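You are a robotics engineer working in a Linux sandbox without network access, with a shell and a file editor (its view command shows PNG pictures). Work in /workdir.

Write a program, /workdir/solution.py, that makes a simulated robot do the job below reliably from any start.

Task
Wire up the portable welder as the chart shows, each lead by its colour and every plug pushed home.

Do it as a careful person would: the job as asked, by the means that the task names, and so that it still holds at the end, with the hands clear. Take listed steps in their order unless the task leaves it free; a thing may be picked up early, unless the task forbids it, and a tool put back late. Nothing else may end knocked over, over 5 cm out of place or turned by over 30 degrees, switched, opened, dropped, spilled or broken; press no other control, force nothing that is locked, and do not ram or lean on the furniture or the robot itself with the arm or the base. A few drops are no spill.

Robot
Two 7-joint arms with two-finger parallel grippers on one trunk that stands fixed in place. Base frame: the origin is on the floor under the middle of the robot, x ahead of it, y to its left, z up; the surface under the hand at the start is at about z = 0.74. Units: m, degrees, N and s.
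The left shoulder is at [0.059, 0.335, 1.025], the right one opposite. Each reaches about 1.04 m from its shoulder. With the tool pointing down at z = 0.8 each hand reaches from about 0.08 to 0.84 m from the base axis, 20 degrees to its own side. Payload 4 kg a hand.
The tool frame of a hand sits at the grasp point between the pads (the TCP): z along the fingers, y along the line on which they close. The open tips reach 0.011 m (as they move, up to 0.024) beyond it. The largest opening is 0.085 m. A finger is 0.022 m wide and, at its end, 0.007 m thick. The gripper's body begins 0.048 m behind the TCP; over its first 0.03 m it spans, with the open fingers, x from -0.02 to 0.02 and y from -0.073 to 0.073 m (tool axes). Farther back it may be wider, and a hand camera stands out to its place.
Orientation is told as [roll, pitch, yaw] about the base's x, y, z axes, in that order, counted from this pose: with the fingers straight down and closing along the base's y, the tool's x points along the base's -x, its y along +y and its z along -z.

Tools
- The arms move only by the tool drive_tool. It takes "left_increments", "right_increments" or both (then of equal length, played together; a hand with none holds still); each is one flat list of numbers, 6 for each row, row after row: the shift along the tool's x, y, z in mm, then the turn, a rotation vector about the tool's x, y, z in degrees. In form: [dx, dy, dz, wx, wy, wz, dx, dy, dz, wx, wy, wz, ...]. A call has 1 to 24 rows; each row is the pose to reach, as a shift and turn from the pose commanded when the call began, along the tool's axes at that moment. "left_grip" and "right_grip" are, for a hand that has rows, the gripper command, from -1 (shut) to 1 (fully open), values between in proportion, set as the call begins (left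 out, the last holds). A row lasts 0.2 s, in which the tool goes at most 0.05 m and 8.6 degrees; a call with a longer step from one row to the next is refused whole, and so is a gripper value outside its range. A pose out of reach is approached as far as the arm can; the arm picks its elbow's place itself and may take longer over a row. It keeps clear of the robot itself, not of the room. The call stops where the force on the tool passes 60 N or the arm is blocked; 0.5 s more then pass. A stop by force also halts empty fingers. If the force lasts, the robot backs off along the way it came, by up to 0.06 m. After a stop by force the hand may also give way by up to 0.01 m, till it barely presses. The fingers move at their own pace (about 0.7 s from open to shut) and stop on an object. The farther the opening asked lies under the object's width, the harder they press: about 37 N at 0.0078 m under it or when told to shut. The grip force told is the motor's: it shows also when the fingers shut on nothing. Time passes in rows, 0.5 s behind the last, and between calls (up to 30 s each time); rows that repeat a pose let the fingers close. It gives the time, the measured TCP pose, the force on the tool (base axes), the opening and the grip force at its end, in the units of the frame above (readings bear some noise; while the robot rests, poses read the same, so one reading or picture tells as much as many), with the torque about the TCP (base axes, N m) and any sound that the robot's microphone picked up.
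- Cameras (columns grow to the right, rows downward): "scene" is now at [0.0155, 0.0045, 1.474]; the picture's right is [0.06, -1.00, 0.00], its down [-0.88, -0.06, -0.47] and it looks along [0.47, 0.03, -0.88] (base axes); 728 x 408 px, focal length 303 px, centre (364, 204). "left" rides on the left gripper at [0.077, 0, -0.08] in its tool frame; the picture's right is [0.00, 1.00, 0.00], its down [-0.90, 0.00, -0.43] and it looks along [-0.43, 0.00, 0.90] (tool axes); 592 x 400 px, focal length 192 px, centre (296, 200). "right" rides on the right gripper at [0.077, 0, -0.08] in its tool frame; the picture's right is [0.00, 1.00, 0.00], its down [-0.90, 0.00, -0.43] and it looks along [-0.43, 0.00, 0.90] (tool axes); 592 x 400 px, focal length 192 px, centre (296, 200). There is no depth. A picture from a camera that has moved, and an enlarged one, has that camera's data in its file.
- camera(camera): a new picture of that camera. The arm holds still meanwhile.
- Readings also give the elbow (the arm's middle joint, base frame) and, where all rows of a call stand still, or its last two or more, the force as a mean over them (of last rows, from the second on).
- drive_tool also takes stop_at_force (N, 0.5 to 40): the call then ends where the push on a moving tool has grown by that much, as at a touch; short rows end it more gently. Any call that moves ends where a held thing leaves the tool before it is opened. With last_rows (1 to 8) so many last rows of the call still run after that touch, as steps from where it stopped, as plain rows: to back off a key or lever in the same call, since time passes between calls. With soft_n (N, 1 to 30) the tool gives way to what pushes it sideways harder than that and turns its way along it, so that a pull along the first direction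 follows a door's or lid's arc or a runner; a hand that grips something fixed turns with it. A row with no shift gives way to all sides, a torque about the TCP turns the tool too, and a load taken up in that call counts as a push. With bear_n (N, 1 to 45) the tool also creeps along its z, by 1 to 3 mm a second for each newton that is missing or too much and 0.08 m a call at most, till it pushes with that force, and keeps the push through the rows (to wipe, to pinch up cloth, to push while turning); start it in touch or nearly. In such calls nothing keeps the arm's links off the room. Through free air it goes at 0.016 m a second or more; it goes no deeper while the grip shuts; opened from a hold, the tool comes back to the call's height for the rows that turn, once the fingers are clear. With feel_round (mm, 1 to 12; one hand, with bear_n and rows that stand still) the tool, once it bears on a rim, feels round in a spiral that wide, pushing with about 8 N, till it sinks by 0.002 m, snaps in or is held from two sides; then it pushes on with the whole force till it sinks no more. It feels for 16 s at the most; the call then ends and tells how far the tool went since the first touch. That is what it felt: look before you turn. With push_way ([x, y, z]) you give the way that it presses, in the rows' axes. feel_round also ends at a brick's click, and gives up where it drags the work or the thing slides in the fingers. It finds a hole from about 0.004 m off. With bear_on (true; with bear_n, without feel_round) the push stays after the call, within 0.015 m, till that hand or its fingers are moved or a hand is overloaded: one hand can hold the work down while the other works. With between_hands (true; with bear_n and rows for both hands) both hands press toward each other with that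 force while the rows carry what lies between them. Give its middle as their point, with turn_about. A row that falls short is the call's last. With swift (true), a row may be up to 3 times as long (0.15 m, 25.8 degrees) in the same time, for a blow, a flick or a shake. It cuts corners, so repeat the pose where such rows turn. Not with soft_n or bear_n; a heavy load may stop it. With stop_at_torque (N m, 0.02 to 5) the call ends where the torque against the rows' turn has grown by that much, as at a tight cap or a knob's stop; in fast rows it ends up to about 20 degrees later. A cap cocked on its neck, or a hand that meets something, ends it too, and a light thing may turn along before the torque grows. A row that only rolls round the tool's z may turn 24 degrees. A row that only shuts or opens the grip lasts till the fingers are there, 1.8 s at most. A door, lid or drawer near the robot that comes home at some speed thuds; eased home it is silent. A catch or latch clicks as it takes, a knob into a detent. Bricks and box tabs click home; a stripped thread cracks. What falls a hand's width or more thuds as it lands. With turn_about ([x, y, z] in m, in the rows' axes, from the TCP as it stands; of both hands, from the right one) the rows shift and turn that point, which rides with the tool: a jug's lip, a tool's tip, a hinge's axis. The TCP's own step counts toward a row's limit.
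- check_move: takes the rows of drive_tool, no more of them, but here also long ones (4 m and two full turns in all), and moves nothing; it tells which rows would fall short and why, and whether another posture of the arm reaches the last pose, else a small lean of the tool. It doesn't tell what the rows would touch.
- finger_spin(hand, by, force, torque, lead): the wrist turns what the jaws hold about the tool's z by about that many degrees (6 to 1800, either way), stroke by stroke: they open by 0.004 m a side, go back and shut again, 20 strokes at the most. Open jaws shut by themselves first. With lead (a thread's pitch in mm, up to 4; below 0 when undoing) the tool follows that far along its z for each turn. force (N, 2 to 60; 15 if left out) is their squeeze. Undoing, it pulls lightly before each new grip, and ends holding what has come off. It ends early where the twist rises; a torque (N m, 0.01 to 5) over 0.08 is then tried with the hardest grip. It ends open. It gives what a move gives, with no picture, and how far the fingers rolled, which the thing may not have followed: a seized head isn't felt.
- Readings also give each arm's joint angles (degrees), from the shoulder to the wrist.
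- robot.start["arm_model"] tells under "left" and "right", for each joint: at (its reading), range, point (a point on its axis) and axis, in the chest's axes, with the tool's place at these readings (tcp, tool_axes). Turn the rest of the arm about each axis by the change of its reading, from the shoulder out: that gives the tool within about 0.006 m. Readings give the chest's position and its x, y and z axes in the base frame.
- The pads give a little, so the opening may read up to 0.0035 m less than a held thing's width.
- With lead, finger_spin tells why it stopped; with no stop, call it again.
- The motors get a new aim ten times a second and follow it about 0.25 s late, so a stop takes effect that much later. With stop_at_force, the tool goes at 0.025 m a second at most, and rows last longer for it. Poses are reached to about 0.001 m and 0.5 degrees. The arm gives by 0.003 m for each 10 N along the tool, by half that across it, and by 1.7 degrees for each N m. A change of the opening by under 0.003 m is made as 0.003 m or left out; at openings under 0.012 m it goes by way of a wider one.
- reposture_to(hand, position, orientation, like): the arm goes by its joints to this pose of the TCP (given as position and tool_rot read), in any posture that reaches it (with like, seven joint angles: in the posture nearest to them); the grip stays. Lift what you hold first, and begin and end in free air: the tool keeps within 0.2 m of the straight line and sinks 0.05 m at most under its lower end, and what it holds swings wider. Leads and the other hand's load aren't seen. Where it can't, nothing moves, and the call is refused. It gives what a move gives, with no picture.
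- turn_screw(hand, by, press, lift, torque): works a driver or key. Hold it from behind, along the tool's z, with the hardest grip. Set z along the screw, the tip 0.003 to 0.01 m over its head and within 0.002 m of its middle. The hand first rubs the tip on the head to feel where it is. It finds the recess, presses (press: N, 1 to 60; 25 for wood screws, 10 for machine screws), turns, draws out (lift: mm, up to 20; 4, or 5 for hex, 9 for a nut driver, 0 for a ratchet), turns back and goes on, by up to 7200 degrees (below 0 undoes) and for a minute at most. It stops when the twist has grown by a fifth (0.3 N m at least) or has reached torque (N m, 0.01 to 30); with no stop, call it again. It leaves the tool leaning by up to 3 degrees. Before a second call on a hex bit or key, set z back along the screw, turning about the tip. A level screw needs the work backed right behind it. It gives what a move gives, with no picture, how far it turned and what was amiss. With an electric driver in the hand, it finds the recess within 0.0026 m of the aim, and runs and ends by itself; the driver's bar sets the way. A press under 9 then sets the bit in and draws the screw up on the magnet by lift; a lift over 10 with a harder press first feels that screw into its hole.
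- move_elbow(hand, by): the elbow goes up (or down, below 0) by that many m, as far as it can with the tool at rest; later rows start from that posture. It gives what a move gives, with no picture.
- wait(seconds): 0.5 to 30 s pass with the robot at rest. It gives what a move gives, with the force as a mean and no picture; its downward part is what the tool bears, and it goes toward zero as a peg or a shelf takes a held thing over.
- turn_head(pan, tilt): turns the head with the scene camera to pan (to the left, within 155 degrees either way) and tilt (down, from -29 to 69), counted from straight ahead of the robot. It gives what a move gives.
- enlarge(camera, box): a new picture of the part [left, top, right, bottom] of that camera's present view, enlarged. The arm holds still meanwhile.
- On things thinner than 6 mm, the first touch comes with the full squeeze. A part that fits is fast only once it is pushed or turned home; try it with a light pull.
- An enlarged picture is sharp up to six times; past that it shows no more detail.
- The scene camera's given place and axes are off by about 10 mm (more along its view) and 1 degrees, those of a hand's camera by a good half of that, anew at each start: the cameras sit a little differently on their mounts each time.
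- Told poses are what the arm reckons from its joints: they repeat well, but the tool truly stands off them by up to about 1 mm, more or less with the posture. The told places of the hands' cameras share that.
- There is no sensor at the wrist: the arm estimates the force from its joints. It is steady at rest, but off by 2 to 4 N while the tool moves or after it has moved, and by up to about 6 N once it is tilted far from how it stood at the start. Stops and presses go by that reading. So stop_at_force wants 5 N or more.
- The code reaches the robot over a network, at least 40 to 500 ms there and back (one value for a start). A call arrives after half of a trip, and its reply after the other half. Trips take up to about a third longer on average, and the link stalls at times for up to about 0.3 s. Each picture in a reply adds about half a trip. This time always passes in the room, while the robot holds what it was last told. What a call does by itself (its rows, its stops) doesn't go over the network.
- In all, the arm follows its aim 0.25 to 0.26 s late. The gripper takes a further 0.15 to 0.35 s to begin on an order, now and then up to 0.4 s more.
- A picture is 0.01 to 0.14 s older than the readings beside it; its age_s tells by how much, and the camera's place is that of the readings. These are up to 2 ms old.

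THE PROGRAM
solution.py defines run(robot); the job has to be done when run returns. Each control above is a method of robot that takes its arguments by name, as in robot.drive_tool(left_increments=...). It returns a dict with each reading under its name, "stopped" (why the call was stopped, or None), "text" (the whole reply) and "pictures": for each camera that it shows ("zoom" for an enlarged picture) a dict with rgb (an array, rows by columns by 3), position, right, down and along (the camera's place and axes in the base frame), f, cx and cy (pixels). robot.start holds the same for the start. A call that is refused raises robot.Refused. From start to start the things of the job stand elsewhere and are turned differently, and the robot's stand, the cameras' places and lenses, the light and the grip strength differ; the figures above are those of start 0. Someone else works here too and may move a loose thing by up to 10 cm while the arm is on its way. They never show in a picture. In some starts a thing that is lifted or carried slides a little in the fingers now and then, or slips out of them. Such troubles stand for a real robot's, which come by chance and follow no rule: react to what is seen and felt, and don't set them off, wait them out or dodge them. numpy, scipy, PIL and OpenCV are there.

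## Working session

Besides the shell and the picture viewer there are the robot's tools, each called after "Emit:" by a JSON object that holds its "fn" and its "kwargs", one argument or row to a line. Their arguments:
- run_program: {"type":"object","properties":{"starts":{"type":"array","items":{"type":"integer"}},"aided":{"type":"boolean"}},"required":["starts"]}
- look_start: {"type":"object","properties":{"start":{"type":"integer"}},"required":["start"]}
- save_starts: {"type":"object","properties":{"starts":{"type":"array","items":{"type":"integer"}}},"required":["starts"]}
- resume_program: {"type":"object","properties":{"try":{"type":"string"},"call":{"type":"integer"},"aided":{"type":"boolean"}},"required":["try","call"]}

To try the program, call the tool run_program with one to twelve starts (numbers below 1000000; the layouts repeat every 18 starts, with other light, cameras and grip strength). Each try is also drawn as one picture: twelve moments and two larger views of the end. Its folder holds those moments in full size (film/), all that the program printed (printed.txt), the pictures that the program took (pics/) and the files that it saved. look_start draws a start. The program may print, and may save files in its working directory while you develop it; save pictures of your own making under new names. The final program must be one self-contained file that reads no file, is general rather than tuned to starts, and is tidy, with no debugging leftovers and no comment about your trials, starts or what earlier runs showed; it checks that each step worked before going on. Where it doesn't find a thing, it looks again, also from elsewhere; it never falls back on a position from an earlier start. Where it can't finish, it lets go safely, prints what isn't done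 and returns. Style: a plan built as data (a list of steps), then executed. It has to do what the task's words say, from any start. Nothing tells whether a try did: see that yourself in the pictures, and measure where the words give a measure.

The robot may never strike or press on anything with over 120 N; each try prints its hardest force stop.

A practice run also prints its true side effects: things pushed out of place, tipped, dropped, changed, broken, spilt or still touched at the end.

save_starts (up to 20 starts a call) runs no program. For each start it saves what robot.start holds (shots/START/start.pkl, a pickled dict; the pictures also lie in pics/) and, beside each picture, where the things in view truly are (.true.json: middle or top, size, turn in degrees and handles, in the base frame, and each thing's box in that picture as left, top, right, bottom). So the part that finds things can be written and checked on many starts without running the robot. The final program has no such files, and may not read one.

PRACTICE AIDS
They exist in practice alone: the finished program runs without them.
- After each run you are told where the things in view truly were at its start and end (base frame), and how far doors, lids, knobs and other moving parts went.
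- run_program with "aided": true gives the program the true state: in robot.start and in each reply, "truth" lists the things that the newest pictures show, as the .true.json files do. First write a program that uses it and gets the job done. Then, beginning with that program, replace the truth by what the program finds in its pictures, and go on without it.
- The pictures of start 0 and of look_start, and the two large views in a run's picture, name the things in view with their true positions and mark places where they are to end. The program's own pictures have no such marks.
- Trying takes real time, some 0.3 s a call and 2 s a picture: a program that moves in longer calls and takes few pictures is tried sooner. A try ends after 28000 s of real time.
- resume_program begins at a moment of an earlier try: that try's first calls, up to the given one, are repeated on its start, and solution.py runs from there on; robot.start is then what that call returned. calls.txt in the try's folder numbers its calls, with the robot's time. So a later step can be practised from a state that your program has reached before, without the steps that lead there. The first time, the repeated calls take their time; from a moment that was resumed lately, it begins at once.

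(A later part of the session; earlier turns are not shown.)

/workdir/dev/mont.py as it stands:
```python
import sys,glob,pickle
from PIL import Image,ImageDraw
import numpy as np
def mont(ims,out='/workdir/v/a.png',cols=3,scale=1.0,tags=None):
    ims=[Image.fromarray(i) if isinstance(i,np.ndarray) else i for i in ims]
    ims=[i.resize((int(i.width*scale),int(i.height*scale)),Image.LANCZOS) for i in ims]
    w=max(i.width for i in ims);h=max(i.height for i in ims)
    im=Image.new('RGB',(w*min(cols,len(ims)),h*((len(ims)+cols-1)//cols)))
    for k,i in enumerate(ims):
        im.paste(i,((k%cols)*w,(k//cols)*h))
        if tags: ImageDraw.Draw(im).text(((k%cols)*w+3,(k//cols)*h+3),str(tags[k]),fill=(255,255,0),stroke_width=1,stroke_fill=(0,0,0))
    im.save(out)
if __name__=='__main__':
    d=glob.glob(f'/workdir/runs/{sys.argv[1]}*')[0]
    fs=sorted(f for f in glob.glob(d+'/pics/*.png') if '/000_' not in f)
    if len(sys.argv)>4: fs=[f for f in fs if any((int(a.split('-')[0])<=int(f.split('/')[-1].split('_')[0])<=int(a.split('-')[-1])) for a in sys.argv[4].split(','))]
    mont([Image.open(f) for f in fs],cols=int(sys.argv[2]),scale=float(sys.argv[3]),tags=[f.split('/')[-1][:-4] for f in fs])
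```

```bash
cd /workdir/dev && cat p3.py p4.py
```

```text
# ---------------------------------------------------------------- the robot

class Arm:
    """One arm's readings and moves. A pose is a pair: the TCP's position and the tool's axes."""

    def __init__(self, rig, name):
        self.rig, self.name, self.side = rig, name, SIDE[name]
        start = rig.robot.start
        self.chain = Chain(start["arm_model"][name], np.array(start["chest position"]))
        self.shoulder = self.chain.points[1]
        (place, camera_axes), (position, axes) = View(start["pictures"][name], name, rig.mounts).told, self.pose
        self.seat = axes.T @ (place - position), axes.T @ camera_axes

    def reading(self, name):
        return np.array(self.rig.state[f"{self.name}_{name}"])

    @property
    def pose(self):
        axes = Rot.from_euler("xyz", self.reading("tool_rot"), degrees=True).as_matrix() @ TOOL_DOWN
        return set_right((self.reading("position"), axes), self.hinges, self.rig.mounts[self.name][6:])

    @property
    def hinges(self):
        return np.array(self.chain.forward(self.joints[None])[2:])[:, 0]

    @property
    def joints(self):
        return rad(self.reading("joint angles"))

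    @property
    def holds_plug(self):
        return 0.0105 < self.reading("gripper_width") < 0.016

    def pose_in(self, view):
        """The tool's pose at the moment of a picture of its own camera."""
        place, axes = set_right(view.told, view.hinges, self.rig.mounts[self.name][6:])
        return place - axes @ self.seat[1].T @ self.seat[0], axes @ self.seat[1].T

    def rows(self, base, poses):
        rows = [np.r_[1000 * base[1].T @ (p - base[0]), Rot.from_matrix(base[1].T @ axes).as_rotvec(degrees=True)]
                for p, axes in poses]
        return {f"{self.name}_increments": np.ravel(rows).tolist()}

    def move(self, *waypoints, opening=None, step=0.04, swing=8.0, rest=2, **options):
        """Go through the waypoints in straight lines. Gives why the robot stopped, or None."""
        poses = [self.pose]
        for waypoint in waypoints:
            poses += between(poses[-1], waypoint, step, swing)
        poses += poses[-1:] * rest
        if opening is not None:
            options[f"{self.name}_grip"] = float(np.clip(2 * opening / 0.085 - 1, -1, 1))
        for first in range(1, len(poses), 24):
            stopped = self.rig.call("drive_tool", **self.rows(poses[first - 1], poses[first:first + 24]), **options)
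            if stopped:
                return stopped
        return None

    def shift(self, by, **options):
        position, axes = self.pose
        return self.move((position + by, axes), **options)

    def go(self, *waypoints, **options):
        """A move through free air, which has to arrive."""
        stopped = self.move(*waypoints, **options)
        if stopped or not self.is_at(waypoints[-1]):
            raise Trouble(f"the {self.name} hand did not get where it was sent: {stopped or 'it fell short'}")

    def is_at(self, pose, within=0.006):
        position, axes = self.pose
        return np.linalg.norm(position - pose[0]) < within and Rot.from_matrix(axes.T @ pose[1]).magnitude() < rad(3)

    def can_go(self, *waypoints):
        poses = [self.pose]
        for waypoint in waypoints:
            poses += between(poses[-1], waypoint, 1.0, 60.0)
        try:
            return "fall short" not in self.rig.robot.check_move(**self.rows(poses[0], poses[1:]))["text"]
        except self.rig.robot.Refused:
            return False

    def reposture(self, pose, like):
        """Go to the pose by the joints, in the posture nearest to like. Tells whether it got there."""
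        orientation = Rot.from_matrix(pose[1] @ TOOL_DOWN).as_euler("xyz", degrees=True)
        try:
            self.rig.call("reposture_to", hand=self.name, position=pose[0].tolist(), orientation=orientation.tolist(),
                          like=np.degrees(like).tolist())
        except self.rig.robot.Refused:
            return False
        return self.is_at(pose)


class Rig:
    """The robot as a whole: its newest readings, its arms and its cameras."""

    def __init__(self, robot):
        self.robot, self.state, self.heard = robot, robot.start, ""
        self.mounts = {camera: 0 * MOUNT_SPREAD for camera in ("scene",) + HANDS}
        self.scene = robot.start["pictures"]["scene"]
        self.arms = {name: Arm(self, name) for name in HANDS}

    def call(self, tool, **arguments):
        self.state = getattr(self.robot, tool)(**arguments)
        self.heard += " " + str(self.state.get("heard", ""))
        return self.state["stopped"]

    def turn_head(self, pan, tilt):
        self.call("turn_head", pan=pan, tilt=tilt)
        self.scene = self.robot.camera(camera="scene")["pictures"]["scene"]

    def look(self, camera, point, focal):
        """A new picture round the point, enlarged to about that focal length in pixels."""
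        whole = View(self.scene if camera == "scene" else self.robot.start["pictures"][camera], camera, self.mounts)
        hinges = whole.hinges
        if camera != "scene":
            arm = self.arms[camera]
            (position, axes), hinges = arm.pose, arm.hinges
            whole.told = position + axes @ arm.seat[0], axes @ arm.seat[1]
        size = np.array(whole.rgb.shape[1::-1], float)
        half = size / 2 / np.clip(focal / whole.f, 1.05, 6.0)
        middle = np.clip(whole.project(np.asarray(point)), half, size - half)
        box = np.round(np.r_[middle - half, middle + half]).astype(int).tolist()
        return View(self.robot.enlarge(camera=camera, box=box)["pictures"]["zoom"], camera, self.mounts, hinges)


# ---------------------------------------------------------------- planning

def hand_balls(opening):
    """Balls that cover the hand in its tool frame: their middles and radii. The first 12 are the fingers."""
    w = opening / 2
    fours = [(0.007, w + 0.0035, 0.020, 0.004), (0.005, w + 0.0065, 0.009, 0.007), (0.005, w + 0.008, -0.004, 0.008),
             (0.008, w + 0.018, -0.022, 0.012), (0.005, w + 0.028, -0.043, 0.015), (0.004, 0.048, -0.066, 0.016)]
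    balls = [(a * x, b * y, z, r) for x, y, z, r in fours for a in (-1, 1) for b in (-1, 1)]
    balls += [(x, b * y, z, r) for b in (-1, 1)
              for x, y, z, r in ((-0.04, 0.012, -0.102, 0.016), (-0.04, 0.012, -0.125, 0.016), (0.055, 0.025, -0.16, 0.025))]
    balls += [(0.075, 0, -0.095, 0.024), (0, 0, -0.09, 0.04)] + [(0, 0, z, 0.047) for z in (-0.13, -0.18, -0.23, -0.28)]
    return np.array(balls)[:, :3], np.array(balls)[:, 3]


def hand_room(bench, poses, opening, but=None):
    """The least gap, over the poses, between the hand and the things on the bench."""
    middles, radii = hand_balls(opening)
    points = np.array([position + middles @ axes.T for position, axes in poses])
    return min((bench.room(points, but) - radii).min(), (points[:, 12:, 2] - radii[12:]).min() - bench.table)


def backed_off(pose, by):
    return pose[0] - by * pose[1][:, 2], pose[1]


def raised(pose, by):
    return pose[0] + by * UP, pose[1]


@dataclass
class Grasp:
    """How the open hand stands round a plug before it shuts."""
    plug: Plug
    style: tuple
    pose: tuple
    opening: float
    to_table: bool
    cost: float


def make_grasp(bench, plug, style, views=()):
    """The grasp of that style, or None if it has no room.

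    A style is the angle from the fingers to the pin, the roll round the plug's axis and the opening.
    """
    slant, roll, opening = rad(style[0]), rad(style[1]), style[2]
    first, second = across(plug.way)
    inward = np.cos(roll) * second + np.sin(roll) * first
    x, z = np.cos(slant) * inward - np.sin(slant) * plug.way, np.sin(slant) * inward + np.cos(slant) * plug.way
    axes = np.stack([x, np.cross(z, x), z], 1)
    tips = np.array([(a * PAD_HALF, b * (opening / 2 + 0.007), PAD_END) for a in (-1, 1) for b in (-1, 1)]) @ axes.T
    if z[2] > -0.25:
        return None
    position = plug.at(0.007 - tips[0] @ plug.way) + inward * (0.010 - tips[2] @ inward)
    sunk = bench.table + 0.0008 - (position + tips)[:, 2].min()
    lift = max(sunk, 0) / max(-inward[2], 0.05)
    pose = (position - inward * lift, axes)
    room = hand_room(bench, [backed_off(pose, by) for by in (0, 0.015, 0.03, 0.06)], opening, plug)
    if lift > 0.007 or room < 0.002:
        return None
    cost = (abs(style[0] - 78) / 25 + abs(style[1]) / 30 + (0.03 - opening) * 60 + max(lift - 0.004, 0) * 500
            + max(0.01 - room, 0) * 150 + 3 * cord_under_fingers(views, plug, pose, opening, bench.table))
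    return Grasp(plug, style, pose, opening, sunk > 0, cost)


def cord_under_fingers(views, plug, pose, opening, table):
    """From 0 to 1, how sure it is that a cord lies where the fingers come down and close."""
    if not views:
        return 0.0
    spots = np.array([(x, b * y, PAD_END) for x in np.linspace(-PAD_HALF, PAD_HALF, 9) for b in (-1, 1)
                      for y in np.arange(0.009, opening / 2 + 0.008, 0.0015)]) @ pose[1].T + pose[0]
    spots = spots[spots[:, 2] < table + 0.012]
    spots[:, 2] = table + 0.003
    seen = [np.sort([view.coloured(spots, colour) for view in views], axis=0)[max(len(views) - 2, 0)]
            for colour in HUE if colour != plug.colour]
    return min(np.sum(seen) / 5, 1.0)


def grasps_for(bench, plug, views):
    styles = product((78, 70, 60, 50), (0, 8, -8, 16, -16, 30, -30, 50, -50, 75, -75), (0.03, 0.022))
    grasps = (make_grasp(bench, plug, style, views) for style in styles)
    return sorted((g for g in grasps if g), key=lambda g: g.cost)


def upright(way):
    """The least turn that points way straight down."""
    return unit(np.cross(way, -UP)) * np.arccos(np.clip(-way[2], -1, 1))


def holding(held, centre, axes):
    """The tool's pose with these axes that has the held plug's middle at centre."""
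    return centre - axes @ held.centre, axes


def carry_poses(bench, start, held, socket, pin, style):
    """The way from start to a lookout beside the socket, and on from there until the plug is home.

    A style is the azimuth in which the fingers point at the end, the whole turns added and the extra height.
    """
    heading, turns, extra = style
    pitch, place = upright(start[1] @ held.way), bench.sockets[socket]
    fingers = turn(pitch) @ start[1][:, 2]
    yaw = (heading - np.arctan2(fingers[1], fingers[0]) + np.pi) % (2 * np.pi) - np.pi
    yaw -= turns * 2 * np.pi * np.sign(yaw)
    begin, over = held.carried_to(start).centre, place + UP * (BODY_L / 2 + pin + 0.025)
    lookout = over - 0.06 * level(heading) + 0.065 * np.sign(begin[1] - place[1]) * level(heading + np.pi / 2)
    lookout[2] = max(lookout[2], bench.table + 0.10) + extra / 2
    poses = [holding(held, begin + t * (lookout - begin) + UP * extra * np.sin(np.pi * t),
                     turn(UP * yaw * t) @ turn(pitch * t) @ start[1]) for t in np.linspace(0, 1, 16)[1:]]
    closing = (over - 0.05 * level(heading), over, place + UP * BODY_L / 2)
    return poses + [holding(held, centre, poses[-1][1]) for centre in closing]


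def carry_options(bench, start, held, socket, pin, turns=(0, 1)):
    """The ways to the socket on which the hand and the plug meet nothing: a list of (cost, style, poses)."""
    options = []
    for offset, whole in product((0, 12, -12, 24, -24, 38, -38, 55, -55), turns):
        for extra in (0.0, 0.04, 0.09):
            style = (bench.yaws[socket[0]] + rad(offset), whole, extra)
            poses = carry_poses(bench, start, held, socket, pin, style)
            tips = np.array([held.carried_to(pose).at(BODY_L / 2 + pin) for pose in poses[:-1]])
            passing = min(hand_room(bench, poses[2:-1], 0.014), bench.room(tips).min())
            if passing > 0.012:
                room = hand_room(bench, [backed_off(poses[-1], by) for by in (0, 0.02, 0.05)], 0.024)
                if room > 0.001:
                    cost = abs(offset) / 60 + 1.5 * whole + 8 * extra + max(0.004 - room, 0) * 200
                    options.append((cost, style, poses))
                break
    return options


def strain(arm, bench, postures, routes):
    """Follow routes of equal length, each from its own posture. Gives a cost for each, infinite where one fails."""
    positions, axes = (np.array([[pose[k] for pose in route] for route in routes]) for k in (0, 1))
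    q, cost, other = postures, np.zeros(len(routes)), arm.shoulder[:2] * [1, -1]
    for step in range(positions.shape[1]):
        last, (q, miss, joints) = q, arm.chain.solve(q, positions[:, step], axes[:, step], rounds=4)
        limbs = np.concatenate([np.linspace(joints[:, a], joints[:, b], 4, axis=1) for a, b in ((2, 3), (3, 5), (5, 6))], 1)
        gaps = [np.linalg.norm(limbs[..., :2], axis=-1) - 0.08, bench.room(limbs) - 0.06, limbs[..., 2] - bench.table - 0.06,
                np.linalg.norm(limbs[..., :2] - other, axis=-1) - 0.12]
        gap, margin = np.min(gaps, axis=(0, 2)), arm.chain.margin(q)
        here = (np.maximum(18 - margin, 0) / 8 + np.maximum(0.05 - gap, 0) * 30
                + np.maximum(np.degrees(np.abs(q - last)).max(1) - 45, 0) / 20 + np.maximum(1.15 - joints[:, 3, 2], 0) * 5)
        cost = np.maximum(cost, np.where((miss > 0.003) | (margin < 3) | (gap < 0), np.inf, here))
    return cost


def entry_pose(arm, bench, grasp):
    """High over the plug, or as near to that as the arm easily reaches: there it may change its posture."""
    position, axes = backed_off(grasp.pose, 0.06)
    position = np.array([min(position[0], bench.middle("welder")[0] - 0.05), position[1], bench.table + 0.32])
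    away = (position - arm.shoulder) * [1, 1, 0]
    position -= unit(away) * max(np.linalg.norm(away) - 0.56, 0)
    return position, turn(upright(axes[:, 2])) @ axes


def postures_at(arm, pose):
    """A few elbow-up postures in which the arm reaches the pose."""
    bearing = arm.side * np.degrees(np.arctan2(*(pose[0] - arm.shoulder)[1::-1]))
    seeds = rad([[-bearing - swivel / 2, 25, swivel, 90, 0, 70, roll]
                 for swivel in (-110, -75, -40, 0, 40, 75, 110) for roll in (-120, 0, 120)])
    q, miss, _ = arm.chain.solve(seeds, *pose)
    kept = []
    for posture in q[(miss < 0.001) & (arm.chain.margin(q) > 5)]:
        if all(np.abs(posture - other).max() > rad(15) for other in kept):
            kept.append(posture)
    return kept


@dataclass
class Route:
    """One arm's whole way with one plug, from the entry pose on."""
    cost: float
    arm: object
    posture: np.ndarray
    grasp: Grasp
    entry: tuple
    poses: list


def routes_for(arms, bench, grasp, socket, pin):
    lifted = raised(grasp.pose, LIFT)
    options = carry_options(bench, lifted, grasp.plug.seen_from(grasp.pose), socket, pin)
    routes = []
    for arm in arms:
        entry = entry_pose(arm, bench, grasp)
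        picking = between(entry, backed_off(grasp.pose, 0.06), 0.15, 90) + [grasp.pose, lifted]
        tried = [Route(grasp.cost + cost, arm, posture, grasp, entry, picking + poses)
                 for posture in postures_at(arm, entry) for cost, _, poses in options]
        if tried:
            for route, cost in zip(tried, strain(arm, bench, np.array([r.posture for r in tried]), [r.poses for r in tried])):
                route.cost += cost
            routes += [route for route in tried if np.isfinite(route.cost)]
    return routes
```

```bash
cd /workdir/dev && cat p5.py dbg.py x1.py mk.sh lg.py sh.py
```

```text
# ---------------------------------------------------------------- the job

class Job:
    """The steps of the plan. Each raises Trouble if it can't confirm its result."""

    def __init__(self, robot):
        self.rig = Rig(robot)
        self.arms = list(self.rig.arms.values())
        self.bench, self.chart, self.views = None, None, []

    # -- getting ready

    def park(self, arm):
        """Put the open hand aside, where its camera looks along the row of devices."""
        pose = (np.array([0.36, 0.50 * arm.side, 1.08]), tool_axes(90 * arm.side, -10))
        if not (arm.is_at(pose) or arm.reposture(pose, PARKED)):
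            arm.move((np.array([0.38, 0.15 * arm.side, 1.10]), turn(upright(arm.pose[1][:, 2])) @ arm.pose[1]))
            if not arm.reposture(pose, PARKED):
                arm.go(pose)
        if arm.reading("gripper_width") < 0.08:
            arm.move(opening=0.085)

    def clear_the_view(self):
        for arm in self.arms:
            position, axes = arm.pose
            arm.move((np.array([0.38, arm.side * max(0.3, arm.side * position[1]), 1.10]), axes))
        for arm in self.arms:
            self.park(arm)
        self.rig.turn_head(pan=0, tilt=57)

    def find_welder(self):
        for x, y in product((0.48, 0.68, 0.3), (0, 0.25, -0.25)):
            guess = np.array([x, y, ROUGH_TABLE + SOCKET_HEIGHT["welder"]])
            row = socket_row(find_sockets(self.rig.look("scene", guess, 900), guess, 0.2, 0.3))
            if row is not None:
                return row
        raise Trouble("the welder's sockets are not to be seen")

    def measure_bench(self):
        """Look at the sockets with all cameras, and fit the cameras' mounts and the sockets' places together."""
        row = self.find_welder()
        middle = row.mean(0)
        views = [self.rig.look("scene", middle + [0, y, -0.03], 900) for y in (0.15, -0.15)]
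        for arm in self.arms:
            views.append(self.rig.look(arm.name, middle + [0, 0.1 * arm.side, -0.03], 450))
            for offset, azimuth, tilt in CALIBRATION_POSES:
                pose = (middle + offset, tool_axes(azimuth * arm.side, tilt))
                if arm.can_go(pose):
                    arm.go(pose)
                    views.append(self.rig.look(arm.name, middle, 260))
            arm.move((middle + [-0.13, 0.1 * arm.side, 0.25], tool_axes(0)))
            self.park(arm)
        rows = [(view, socket_row(find_sockets(view, middle, 0.06, 0.10))) for view in views]
        sightings = [(view, i, view.project(seen[i])) for view, seen in rows if seen is not None for i in range(4)]
        if any(sum(view.camera == hand for view, _, _ in sightings) < 12 for hand in HANDS):
            raise Trouble("a hand's camera did not see the welder's sockets")
        row, _ = adjust(self.rig.mounts, row, sightings)
        table = row[:, 2].mean() - SOCKET_HEIGHT["welder"]
        devices = name_devices(device_sockets(views, row, table), table)
        if len(devices) < len(PIN_L):
            raise Trouble(f"no socket found on the {', '.join(set(PIN_L) - set(devices))}")
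        sightings += [(view, 4 + k, pixel) for k, (_, group) in enumerate(devices.values()) for view, pixel in group]
        places, misses = adjust(self.rig.mounts, np.r_[row, [place for place, _ in devices.values()]], sightings)
        if np.median(misses) > 0.0015:
            raise Trouble("the pictures of the sockets do not agree")
        sockets = dict(zip([("welder", i) for i in range(4)] + [(device, 0) for device in devices], places))
        yaws = {"welder": np.arctan2(*(places[0] - places[3])[1::-1]) - np.pi / 2}
        yaws.update({device: device_yaw(views, device, sockets[device, 0], yaws["welder"]) for device in devices})
        self.bench = Bench(np.median([p[2] - SOCKET_HEIGHT[name] for (name, _), p in sockets.items()]), sockets, yaws)
        note("bench", table=self.bench.table, miss=1000 * np.median(misses), sockets=places[[0, 3, 4, 5, 6, 7], :2].ravel())

    def read_chart(self):
        behind = self.bench.middle("welder") + 0.27 * level(self.bench.yaws["welder"]) + 0.09 * UP
        for aside, focal in ((0, 800), (0, 600), (0.12, 800), (-0.12, 800)):
            self.chart = read_chart(self.rig.look("scene", behind + [0, aside, 0], focal))
            if self.chart:
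                note("chart", chart=self.chart)
                return
        raise Trouble("the chart can't be read")

    def survey(self):
        """Look over the bench from the head and from both parked hands, and note the loose plugs."""
        for arm in self.arms:
            self.park(arm)
        middle = self.bench.middle("welder") + [-0.08, 0, -0.05]
        self.views = [self.rig.look("scene", middle, 640)]
        self.views += [self.rig.look(arm.name, middle + [0, 0.1 * arm.side, 0], 420) for arm in self.arms]
        self.bench.loose = []
        for colour in HUE:
            seated = [self.bench.seated(socket, colour) for socket, owner in self.bench.filled.items() if owner == colour]
            if len(seated) < 2:
                plugs = find_plugs(self.views, colour, self.bench.table, seated)
                self.bench.loose += plugs[:2 - len(seated)]

    # -- one lead

    def connect(self, device):
        """Put both plugs of the device's lead into their sockets."""
        colour, number = next((colour, number) for colour, (number, end) in self.chart.items() if end == device)
        while True:
            sockets = [socket for socket in (("welder", number), (device, 0)) if socket not in self.bench.filled]
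            if not sockets:
                return
            self.survey()
            self.plug_one(colour, sockets, PIN_L[device])

    def plug_one(self, colour, sockets, pin):
        route, socket = self.choose_route(colour, sockets, pin)
        arm = route.arm
        try:
            grasp = self.reach_plug(arm, route.grasp)
            held = self.take(arm, grasp)
            try:
                held = self.carry(arm, held, socket, pin)
                self.find_socket(arm, held, socket, pin)
                self.push_home(arm, held, socket, pin)
            except Trouble:
                self.put_back(arm, grasp)
                raise
            self.let_go(arm, socket, colour)
        finally:
            self.withdraw(arm)

    def choose_route(self, colour, sockets, pin):
        """Pick a plug, a socket and an arm, and bring that arm to the start of a route that it can follow."""
        plugs = [plug for plug in self.bench.loose if plug.colour == colour]
        note("plugs " + colour, **{f"p{i}": np.r_[p.centre, p.way] for i, p in enumerate(plugs)})
        if not plugs:
            raise Trouble(f"no loose {colour} plug is to be seen")
        choices = []
        for plug in plugs:
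            cramped = sum(max(0.1 - self.bench.device_room(other.centre), 0) for other in plugs if other is not plug)
            for grasp, socket in product(grasps_for(self.bench, plug, self.views)[:2], sockets):
                distance = np.linalg.norm(self.bench.sockets[socket] - plug.centre)
                choices += [(route.cost + 8 * distance + 50 * cramped, route, socket) for route in routes_for(self.arms, self.bench, grasp, socket, pin)]
        tried = []
        for _, route, socket in sorted(choices, key=lambda choice: choice[0]):
            arm = route.arm
            if len(tried) == 6:
                break
            if sum(arm is a and np.abs(route.posture - q).max() < rad(10) for a, q in tried) < 2:
                tried.append((arm, route.posture))
                for other in self.arms:
                    if other is not arm:
                        self.park(other)
                ok = arm.reposture(route.entry, route.posture)
                good = ok and arm.can_go(*route.poses)
                note("route", arm=arm.name, socket=socket, style=route.grasp.style, cost=route.cost, q=np.degrees(route.posture), ok=ok, good=good)
                if good:
                    return route, socket
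        raise Trouble(f"no way found to take a {colour} plug to its socket")

    def reach_plug(self, arm, grasp):
        """Hover over the plug and look at it closely. Gives the grasp, set by that look."""
        arm.go(backed_off(grasp.pose, 0.06), opening=grasp.opening)
        close = self.rig.look(arm.name, grasp.plug.centre, 700)
        plug, shares = fit_plug([close] + self.views, grasp.plug, spread=(np.eye(3) / 0.003, np.eye(3) / 0.15))
        ahead, reverse = resemblance(close, plug.colour, np.tile(plug.centre, (2, 1)), np.array([plug.way, -plug.way]))
        note("close", moved=1000 * (plug.centre - grasp.plug.centre), way=plug.way, shares=shares, ahead=ahead, reverse=reverse, show=(close, plug))
        if shares[0] < 0.5 or ahead < max(0.5, reverse):
            raise Trouble(f"the {plug.colour} plug is not where it was seen")
        self.bench.loose = [plug if other is grasp.plug else other for other in self.bench.loose]
        grasps = grasps_for(self.bench, plug, [close] + self.views)
        if not grasps:
            raise Trouble(f"the fingers have no room round the {plug.colour} plug")
        return min(grasps, key=lambda g: g.cost - 0.3 * (g.style == grasp.style))

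    def take(self, arm, grasp):
        """Grip the plug and lift it. Gives its pose in the tool frame."""
        arm.go(backed_off(grasp.pose, 0.03), opening=grasp.opening)
        free = arm.reading("ft_force")
        stopped = arm.move(raised(grasp.pose, -0.002 * grasp.to_table), step=0.004, stop_at_force=8)
        push, short = arm.reading("ft_force") - free, arm.pose[0] - grasp.pose[0]
        note("touch", short=1000 * short, F=push, stopped=bool(stopped))
        if short[2] > 0.0025:
            raise Trouble("the fingers met something on their way down")
        if stopped or push[2] > 2:
            arm.shift(UP * (0.0007 + 0.0003 * max(push[2], 0)))
        held = grasp.plug.seen_from(arm.pose)
        arm.move(opening=0.0)
        note("grip", style=grasp.style, width=1000 * arm.reading("gripper_width"), force=arm.reading("grasp_force"))
        if not arm.holds_plug:
            arm.move(opening=grasp.opening)
            raise Trouble(f"the fingers did not shut cleanly on the {held.colour} plug")
        self.bench.loose = [plug for plug in self.bench.loose if plug.colour != held.colour]
        note("expect", at=1000 * held.centre, slant=np.degrees(np.arctan2(-held.way[0], held.way[2])))
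        return Plug(held.colour, held.centre * [1, 0, 1], unit(held.way * [1, 0, 1]))

    def look_in_hand(self, arm, held, pin):
        """Where the plug now sits between the pads."""
        if not arm.holds_plug:
            raise Trouble(f"the {held.colour} plug has left the fingers")
        view = self.rig.look(arm.name, held.carried_to(arm.pose).at(pin / 2 - 0.005), 820)
        pose = arm.pose_in(view)
        new, support = fit_held(view, pose, held, pin)
        note("held", at=1000 * new.centre, by=1000 * (new.centre - held.centre), slant=np.degrees(np.arctan2(-new.way[0], new.way[2])), wy=new.way[1], support=support, show=(view, new.carried_to(pose)))
        if support < 0.33:
            raise Trouble(f"the {held.colour} plug can't be made out in the fingers")
        return new

    def carry(self, arm, held, socket, pin):
        """Lift the plug, turn it pin down beside the socket, and find the socket from there."""
        arm.go(raised(arm.pose, LIFT), step=0.02)
        held = self.look_in_hand(arm, held, pin)
        options = carry_options(self.bench, arm.pose, held, socket, pin)
        costs = [] if not options else strain(arm, self.bench, np.tile(arm.joints, (len(options), 1)), [o[2] for o in options])
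        for _, style, poses in sorted(((min(a, 9) + b, style, poses) for a, (b, style, poses) in zip(costs, options)), key=lambda o: o[0]):
            if arm.can_go(*poses):
                break
        else:
            raise Trouble(f"the arm can't bring the {held.colour} plug to its socket")
        arm.go(*poses[:-3], step=0.025)
        note("carried", heading=np.degrees(style[0]), turns=style[1], extra=style[2], q=np.degrees(arm.joints), F=arm.reading("ft_force"))
        return self.look_in_hand(arm, held, pin)

    def find_socket(self, arm, held, socket, pin):
        """Sight the socket from the lookout and again between the fingers from above it: the two lines cross in it."""
        known = self.bench.sockets[socket]
        view = self.rig.look(arm.name, known, 900)
        found = ring_centre(view, known)
        note("socket", off=None if found is None else 1000 * (found - known), show=(view, None))
        if found is not None:
            self.bench.sockets[socket] = found
        position, axes = self.over_socket(arm, held, socket, pin + 0.018)
        arm.go((position - 0.05 * unit(axes[:, 2] * [1, 1, 0]), axes), (position, axes), step=0.015)
        above = self.rig.look(arm.name, self.bench.sockets[socket], 900)
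        pixel = view.project(self.bench.sockets[socket])
        for height in known[2] + np.array([0, 0.002, -0.002, 0.004, -0.004]):
            hole = ring_centre(above, view.at_height(pixel, height), (HOLE,))
            if hole is not None:
                place, miss = nearest_point([view.ray(pixel), above.ray(above.project(hole))])
                note("hole", off=1000 * (place - known), miss=1000 * miss, show=(above, None))
                self.bench.sockets[socket] = above.at_height(above.project(hole), place[2] if miss < 0.0006 else known[2])
                return
        note("nohole", show=(above, None))

    def over_socket(self, arm, held, socket, height):
        """The pose in which the plug stands upright with its body that high over the socket."""
        axes = turn(upright(arm.pose[1] @ held.way)) @ arm.pose[1]
        return holding(held, self.bench.sockets[socket] + UP * (BODY_L / 2 + height), axes)

    def push_home(self, arm, held, socket, pin):
        def gap():
            return held.carried_to(arm.pose).at(BODY_L / 2)[2] - self.bench.sockets[socket][2]

        for _ in range(3):
            held = self.line_up(arm, held, socket, pin)
            self.rig.heard, free = "", arm.reading("ft_force")
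            stopped = pin > BODY_L and arm.move(self.over_socket(arm, held, socket, pin - 0.008), step=0.002, stop_at_force=11)
            if stopped: note("early", gap=1000 * gap())
            if not stopped or gap() < pin - 0.001:
                stopped = arm.move(self.over_socket(arm, held, socket, -0.005), step=0.002, stop_at_force=26)
                for _ in range(3):
                    if not stopped and "snap" not in self.rig.heard and arm.reading("ft_force")[2] - free[2] < 24:
                        note("more", F=arm.reading("ft_force") - free, gap=1000 * gap())
                        stopped = arm.shift(-0.003 * UP, step=0.001)
            push = arm.reading("ft_force") - free
            note("push", heard=self.rig.heard.strip(), gap=1000 * gap(), F=push)
            if "snap" in self.rig.heard:
                self.bench.filled[socket] = held.colour
                arm.shift(UP * max(push[2] - 3, 0) * 0.00013)
                return
            arm.shift(UP * (pin + 0.012 - gap()), step=0.004)
        raise Trouble(f"the {held.colour} plug does not go home")

    def line_up(self, arm, held, socket, pin):
        """Bring the pin's tip just over the hole. Gives the plug's pose in the fingers."""
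        for _ in range(3):
            held = self.look_in_hand(arm, held, pin)
            before = held.carried_to(arm.pose)
            arm.go(self.over_socket(arm, held, socket, pin + 0.004), step=0.006)
            if np.linalg.norm((before.at(BODY_L / 2 + pin) - self.bench.sockets[socket])[:2]) < 0.004 and before.way[2] < -0.997:
                break
        return held

    def let_go(self, arm, socket, colour):
        arm.move(opening=0.024)
        goal = backed_off(arm.pose, 0.04)
        st = arm.move(goal, step=0.015)
        if not arm.is_at(goal): note('short', by=1000 * (arm.pose[0] - goal[0]), q=np.degrees(arm.joints), text=self.rig.state['text'][:300].replace('\n', ' '))
        seated = self.bench.seated(socket, colour)
        view = self.rig.look(arm.name, seated.centre, 900)
        plug, shares = fit_plug([view], seated, spread=(np.diag([1 / 0.0002, 1 / 0.0002, 1 / 0.01]), np.eye(3) / 0.01))
        note("seated", off=1000 * (plug.centre - seated.centre), share=shares[0], show=(view, plug))

    def put_back(self, arm, grasp):
        """Lay a plug that is still in the fingers down where it was taken."""
        if arm.holds_plug:
            arm.shift(0.06 * UP)
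            arm.move(raised(grasp.pose, LIFT), step=0.025)
            arm.move(raised(grasp.pose, 0.03))
            arm.move(raised(grasp.pose, 0.001), step=0.004, stop_at_force=8)
        arm.move(opening=0.03)

    def withdraw(self, arm):
        """Take the empty hand back and up, out from among the cords."""
        position, axes = backed_off(arm.pose, 0.02)
        high = np.r_[position[:2], max(position[2], self.bench.table + 0.30)]
        arm.move((position, axes), (high, turn(upright(axes[:, 2]) / 2) @ axes), step=0.025)


PLAN = [
    ("clear_the_view",),
    ("measure_bench",),
    ("read_chart",),
    ("connect", "lens"),
    ("connect", "stylus"),
    ("connect", "battery"),
    ("connect", "earth"),
    ("survey",),
]


def run(robot):
    job = Job(robot)
    for name, *arguments in PLAN:
        for _ in range(2):
            try:
                getattr(job, name)(*arguments)
                break
            except Trouble as trouble:
                print(f"{name} {' '.join(arguments)}: {trouble}")
    print("filled", len(job.bench.filled))


import pickle as _pk, sys as _sys, traceback as _tb
_V=[];_SH=[];_LOG=open('log.txt','w');_RIG=[]
_look=Rig.look
def _look2(self,camera,point,focal):
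    got={}
    class _R:
        def __getattr__(_,k): return getattr(rb,k)
        def enlarge(_,**k): got['r']=rb.enlarge(**k); return got['r']
    rb=self.robot; self.robot=_R()
    try: v=_look(self,camera,point,focal)
    finally: self.robot=rb
    v.number=len(_V)
    _V.append(dict(rgb=v.rgb,cam=camera,f=v.f,cx=v.centre[0]+.5,cy=v.centre[1]+.5,position=v.told[0],right=v.told[1][:,0],down=v.told[1][:,1],along=v.told[1][:,2],hinges=v.hinges,point=np.array(point),by=_sys._getframe(1).f_code.co_name,t=self.state['time_s'],mounts={k:m.copy() for k,m in self.mounts.items()},state={k:x for k,x in self.state.items() if k not in('pictures','arm_model','text')},seat={k:a.seat for k,a in self.arms.items()},bench=_bench(),truth=got['r'].get('truth')))
    return v
Rig.look=_look2
_JOB=[]
_ji=Job.__init__
def _ji2(self,robot): _ji(self,robot); _JOB.append(self)
Job.__init__=_ji2
def _bench():
    b=_JOB[-1].bench if _JOB else None
    return b and dict(table=b.table,sockets=dict(b.sockets),yaws=dict(b.yaws),filled=dict(b.filled),loose=[(p.colour,p.centre,p.way) for p in b.loose])
def _f(x):
    if isinstance(x,np.ndarray) and x.ndim: return '['+' '.join(_f(y) for y in x)+']'
    if isinstance(x,(float,np.floating,np.ndarray)): return ('%.3f' if abs(x)<1 else '%.1f' if abs(x)<30 else '%.0f')%x
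    return str(x)
def note(tag,show=None,**k):
    if show:
        v,p=show; _V[v.number].setdefault('show',[]).append((tag,p and (p.colour,p.centre,p.way))); tag+=f' #{v.number}'
    _LOG.write(f"{_JOB[-1].rig.state['time_s']:.0f} {tag} "+' '.join(f'{a}={_f(b)}' for a,b in k.items())+'\n'); _LOG.flush()
_print=print
def print(*a): _print(*a); note('PRINT '+' '.join(map(str,a)))
_run=run
def run(robot):
    try: _run(robot)
    except Exception: _LOG.write(_tb.format_exc()); raise
    finally: _pk.dump(_V,open('views.pkl','wb')); _LOG.flush()
_CL=open('calls.log','w'); _call=Rig.call; _N=[0]
def _call2(self,tool,**k):
    hand=k.get('hand') or ('left' if 'left_increments' in k else 'right'); a=self.arms[hand]; p0,R0=a.pose
    st=_call(self,tool,**k); s=self.state; fr=_sys._getframe(1); names=[]
    while fr and len(names)<5: names.append(fr.f_code.co_name); fr=fr.f_back
    by=[n for n in names if n not in('move','go','shift','reposture')][0]
    inc=np.array(k.get(hand+'_increments',[0]*6)).reshape(-1,6)
    _CL.write(f"{s['time_s']:.1f} {by} {tool[:5]} {hand[0]} n{len(inc)} cmd={_f(np.round(R0@inc[-1,:3],1))} got={_f(np.round(1000*(a.pose[0]-p0),1))} F={s[hand+'_ft_force']} T={s[hand+'_wrist_torque']} w={1000*s[hand+'_gripper_width']:.1f} p={_f(a.pose[0])} q={_f(np.degrees(a.joints))} {s.get('heard','')} {(st or '')[:90]}\n".replace('00 ',' ').replace('00]',']')); _CL.flush()
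    return st
Rig.call=_call2

def note(*a,**k): pass
def run(robot):
    s=robot.start; hand=min(HANDS,key=lambda h:s[h+'_gripper_width']); st=[s]
    def pose(): return np.array(st[0][hand+'_position']),Rot.from_euler('xyz',st[0][hand+'_tool_rot'],degrees=True).as_matrix()@TOOL_DOWN
    p0,R0=pose(); f=unit(R0[:,2]*[1,1,0]); B=np.array([f,np.cross(UP,f),UP]); F0=np.array(s[hand+'_ft_force']); T0=np.array(s[hand+'_wrist_torque']); c=[0]
    def go(dz,n=2,rest=2,**k):
        R=pose()[1]; c[0]+=dz
        rows=[np.r_[R.T@UP*dz*min(i+1,n)/n,0,0,0] for i in range(n+rest)]
        st[0]=r=robot.drive_tool(**{hand+'_increments':np.ravel(rows).tolist()},**k); p,R=pose()
        print(c[0],'at',(1000*B@(p-p0)).round(1),'rot',(B@Rot.from_matrix(R@R0.T).as_rotvec(degrees=True)).round(1),'F',(B@(r[hand+'_ft_force']-F0)).round(1),'T',(B@(r[hand+'_wrist_torque']-T0)).round(2),r.get('heard',''),(r['stopped'] or '')[:50],k or '')
        return 'snap' in str(r.get('heard',''))
    def way(): return (pose()[1].T@-UP).tolist()
    exec(EXP)
EXP='''
go(-4)
for i in range(14):
    if go(-3): break
go(0,**{hand+'_grip':-0.44})
go(0)
'''
cd /workdir/dev; cat p1.py p2.py p2b.py p3.py p4.py p5.py > lib.py; cat lib.py dbg.py > ../solution.py; python3 -c "import ast;ast.parse(open('../solution.py').read())"
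# lg.py RUN [full]: short log
import sys,glob,re
for d in sorted(glob.glob(f'/workdir/runs/{sys.argv[1]}*')):
    print('==',d.split('/')[-1])
    for l in open(d+'/log.txt'):
        t=l.split()
        if len(sys.argv)>2:
            if re.search(sys.argv[2],l): print(l.rstrip()[:190])
        elif len(t)>1 and t[1] not in('bench','chart','expect','carried','socket','held','close','grip'): print(l.rstrip()[:170])
# usage: sh.py RUN numbers(a-b,c) cols scale  -> views with overlays
from lv import *
exec(open('/workdir/dev/lib.py').read())
PIN=dict(red=.03,green=.03,blue=.0095,yellow=.0095)
def mkview(v,mounts=None): return View(v,v['cam'],mounts or v['mounts'],v['hinges'])
def pose_of(v,mounts=None):
    seat=v['seat'][v['cam']]; w=mkview(v,mounts); P,R=set_right(w.told,w.hinges,w.mounts[v['cam']][6:]); axes=R@seat[1].T; return P-axes@seat[0],axes
def drawn(v):
    w=mkview(v); im=v['rgb'].copy()
    for tag,p in v.get('show',[]):
        if p:
            for q in w.project(outline(w,p[1][None],p[2][None],plug_shape(PIN[p[0]] if tag=='held' else None))[0][0]): cv2.circle(im,tuple(np.rint(q*8).astype(int)),10,(255,0,255),-1,cv2.LINE_AA,3)
    if v['by']=='survey' and 0:
        pass
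    return im
if __name__=='__main__':
    V=loadv(sys.argv[1]); ns=[n for a in sys.argv[2].split(',') for n in range(int(a.split('-')[0]),int(a.split('-')[-1])+1) if n<len(V)]
    mont([drawn(V[n]) for n in ns],cols=int(sys.argv[3]),scale=float(sys.argv[4]),tags=[f"{n} {V[n]['by']}" for n in ns])
```

```bash
cd /workdir; ls runs; ls runs/012_start0* ; cat dev/lv.py; python3 dev/lg.py 012_start0; cat runs/013*/printed.txt
```

```text
002_start1
003_start0
004_start0
005_start0
006_start0
007_start0
008_start0
008_start13
008_start15
008_start17
008_start7
008_start9
009_start9
010_start13
011_start13
011_start9
012_start0
012_start1
012_start2
012_start3
012_start4
012_start5
013_start4
calls.txt
film
film.png
log.txt
pics
printed.txt
solution.py
views.pkl
import pickle,sys,json,glob
import numpy as np
sys.path.insert(0,'/workdir/dev')
from mont import mont
def loadv(run):
    d=glob.glob(f'/workdir/runs/{run}')[0]
    return pickle.load(open(d+'/views.pkl','rb'))
import cv2
def overlay(view,plug,outline,half=0.035,size=280):
    c=view.project(plug.centre); h=half/view.pixel_size(plug.centre); k=size/2/h
    A=np.array([[k,0,size/2-k*c[0]],[0,k,size/2-k*c[1]]]); im=cv2.warpAffine(view.rgb,A,(size,size),flags=cv2.INTER_CUBIC)
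    for p in view.project(outline(view,plug)[0]): cv2.circle(im,tuple(np.rint((k*p+A[:,2])*8).astype(int)),6,(255,0,255),-1,cv2.LINE_AA,3)
    return im
== 012_start0
78 plugs blue p0=[0.399 -0.154 0.747 -0.498 0.867 -0.007] p1=[0.433 -0.134 0.747 -0.498 0.867 -0.006]
98 route arm=left socket=('welder', 0) style=(78, 8, 0.03) cost=3.8 q=[74 38 45 56 -25.9 94 21.5] ok=True good=True
105 touch short=[-0.041 0.547 -1.6] F=[-1.3 -0.500 0.500] stopped=False
124 hole #21 off=[-0.344 -0.672 0.819] miss=0.212
129 push heard=snap gap=0.185 F=[-1.3 -4.3 10.3]
134 seated #23 off=[-0.055 0.066 -0.477] share=0.714
145 plugs blue p0=[0.374 -0.115 0.747 -0.822 -0.570 0.010]
152 route arm=right socket=('lens', 0) style=(78, 0, 0.03) cost=1.8 q=[53 13.3 23.5 90 -5.4 78 6.3] ok=True good=True
159 touch short=[-0.066 0.543 -0.719] F=[-0.200 0.400 4.7] stopped=False
174 hole #31 off=[-0.150 -0.812 0.363] miss=0.097
180 more F=[-4.2 -8.7 14.7] gap=3.1
182 push heard=snap gap=-0.900 F=[-3.2 -6.4 11.8]
186 seated #33 off=[-0.003 -0.003 -0.740] share=0.980
202 plugs red p0=[0.343 0.073 0.747 0.255 -0.967 -0.010] p1=[0.304 0.061 0.747 0.252 -0.968 0.010]
213 route arm=right socket=('welder', 3) style=(78, 0, 0.022) cost=1.2 q=[76 29.0 34 69 -15.6 86 60] ok=True good=True
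220 touch short=[0.482 0.135 -0.185] F=[-0.200 1.0 4.2] stopped=False
238 hole #41 off=[-0.271 -0.569 -0.380] miss=0.048
242 early gap=29.2
242 push heard= gap=29.2 F=[-1.6 0.600 -2.7]
252 push heard=snap gap=-0.466 F=[-6.9 -2.9 11.2]
257 seated #44 off=[-0.050 -0.055 0.147] share=1.0
272 plugs red p0=[0.253 0.022 0.747 -0.871 -0.491 0.007]
280 route arm=left socket=('stylus', 0) style=(70, 0, 0.03) cost=0.610 q=[-1.2 41 -99 94 40 93 -127] ok=True good=True
287 touch short=[0.526 0.283 -1.2] F=[-1.5 0.600 6.0] stopped=False
301 hole #52 off=[-0.147 -0.783 -0.238] miss=0.082
309 push heard=snap gap=1.3 F=[-0.300 -4.0 10.0]
314 seated #54 off=[-0.088 0.643 -0.045] share=1.0
325 plugs yellow p0=[0.420 0.109 0.748 0.916 0.400 0.015] p1=[0.418 -0.063 0.748 0.712 -0.700 -0.055]
325 PRINT connect battery: no way found to take a yellow plug to its socket
325 plugs yellow p0=[0.420 0.109 0.748 0.916 0.400 0.017] p1=[0.417 -0.063 0.748 0.712 -0.702 -0.026]
325 PRINT connect battery: no way found to take a yellow plug to its socket
325 plugs green p0=[0.279 -0.123 0.747 -0.084 0.996 -0.025] p1=[0.319 -0.119 0.747 -0.079 0.997 -0.019]
337 route arm=left socket=('welder', 2) style=(78, 0, 0.022) cost=1.2 q=[80 35 40 61 -21.2 90 39] ok=True good=True
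344 touch short=[0.231 0.086 -0.780] F=[-1.5 0.400 3.7] stopped=False
361 nohole #68
370 push heard=snap gap=0.957 F=[-2.1 -5.9 11.6]
375 short by=[0.619 3.5 -5.1] q=[91 64 11.2 114 -97 -69 3.6] text=time_s: 374.9 left_position: [0.4061, -0.0102, 0.8358] left_tool_rot: [-2.1, 78.9, -173.1] left_ft_force
375 seated #70 off=[-0.036 -0.035 -0.333] share=0.653
392 plugs green p0=[0.279 -0.111 0.749 -0.991 -0.105 -0.086]
398 route arm=left socket=('earth', 0) style=(78, 0, 0.03) cost=1.1 q=[30 40 -67 68 36 93 -95] ok=True good=True
405 touch short=[0.401 -0.417 -1.5] F=[2.8 1.9 2.3] stopped=False
418 hole #78 off=[-1.0 -0.459 0.496] miss=0.186
427 push heard=snap gap=1.9 F=[-1.9 -1.2 5.2]
432 seated #80 off=[0.060 0.512 0.333] share=0.755
442 PRINT filled 6
-4 at [ 0.1 -0.1 -3.9] rot [-0.  -0.   0.1] F [ 1.8  0.7 -0.6] T [-0.07 -0.05 -0.14]   
-7 at [ 0.   0.  -4.7] rot [-0.  -0.2  0.1] F [0.9 0.7 3.6] T [-0.02  0.06  0.02]   
-10 at [-0.1 -0.1 -4.8] rot [-0.1 -0.4  0.1] F [-0.   1.8  7.9] T [0.04 0.04 0.04]   
-13 at [-0.3 -0.  -4.9] rot [-0.1 -0.6  0.3] F [-1.1  2.9 12.1] T [ 0.09 -0.02  0.07]   
-16 at [-0.5 -0.1 -5. ] rot [-0.1 -0.8  0.3] F [-1.9  4.2 16.6] T [ 0.14 -0.05  0.07]   
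-19 at [-0.8 -0.2 -5.1] rot [-0.1 -1.1  0.4] F [-2.7  5.4 21.2] T [ 0.19 -0.1   0.08]   
-22 at [ 0.4 -0.2 -5.4] rot [-0.1 -1.3  0.5] F [-4.2  6.8 24.6] T [ 0.2  -0.31  0.04]   
-25 at [ 0.1  0.3 -6. ] rot [-0.2 -1.5  0.5] F [-3.6  8.3 26.5] T [ 0.19 -0.45 -0.13]   
-28 at [ -0.2   1.3 -22.4] rot [ 0.  -0.9  0.5] F [-1.7  5.  10.3] T [-0.   -0.05 -0.19]   
-31 at [ -0.3   1.2 -22.5] rot [-0.  -1.1  0.7] F [-3.2  6.1 14.7] T [ 0.05 -0.07 -0.09]   
-34 at [ -0.5   1.3 -24. ] rot [-0.1 -1.3  0.7] F [-3.   6.3 16.1] T [ 0.11 -0.26  0.09]   
-37 at [ -0.3   1.3 -25.1] rot [-0.1 -1.4  0.7] F [-3.4  6.8 19.3] T [ 0.16 -0.1   0.15]   
-40 at [ -0.8   1.4 -31.3] rot [-0.1 -1.2  0.7] F [-2.5  6.2 13.4] T [ 0.05 -0.21  0.15]   
-43 at [ -0.4   1.5 -35.4] rot [-0.1 -1.1  0.6] F [-1.5  6.1 13.6] T [ 0.02 -0.09  0.03] snap  
-43 at [ -0.4   1.4 -35.3] rot [-0.1 -1.2  0.6] F [1.  0.6 1.9] T [-0.14  0.12  0.02]   {'left_grip': -0.44}
-43 at [ -0.4   1.4 -35.4] rot [-0.1 -1.2  0.6] F [1.  0.6 1.8] T [-0.14  0.11  0.01]   
```

```bash
cd /workdir; ls shots start0 start0/pics; ls v | head -30
```

```text
shots:
0
1
10
11
12
13
14
15
16
17
2
3
4
5
6
7
8
9

start0:
pics

start0/pics:
000_left.json
000_left.png
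000_right.json
000_right.png
000_scene.json
000_scene.png
a.png
b.png
m0.png
m1.png
m2.png
```

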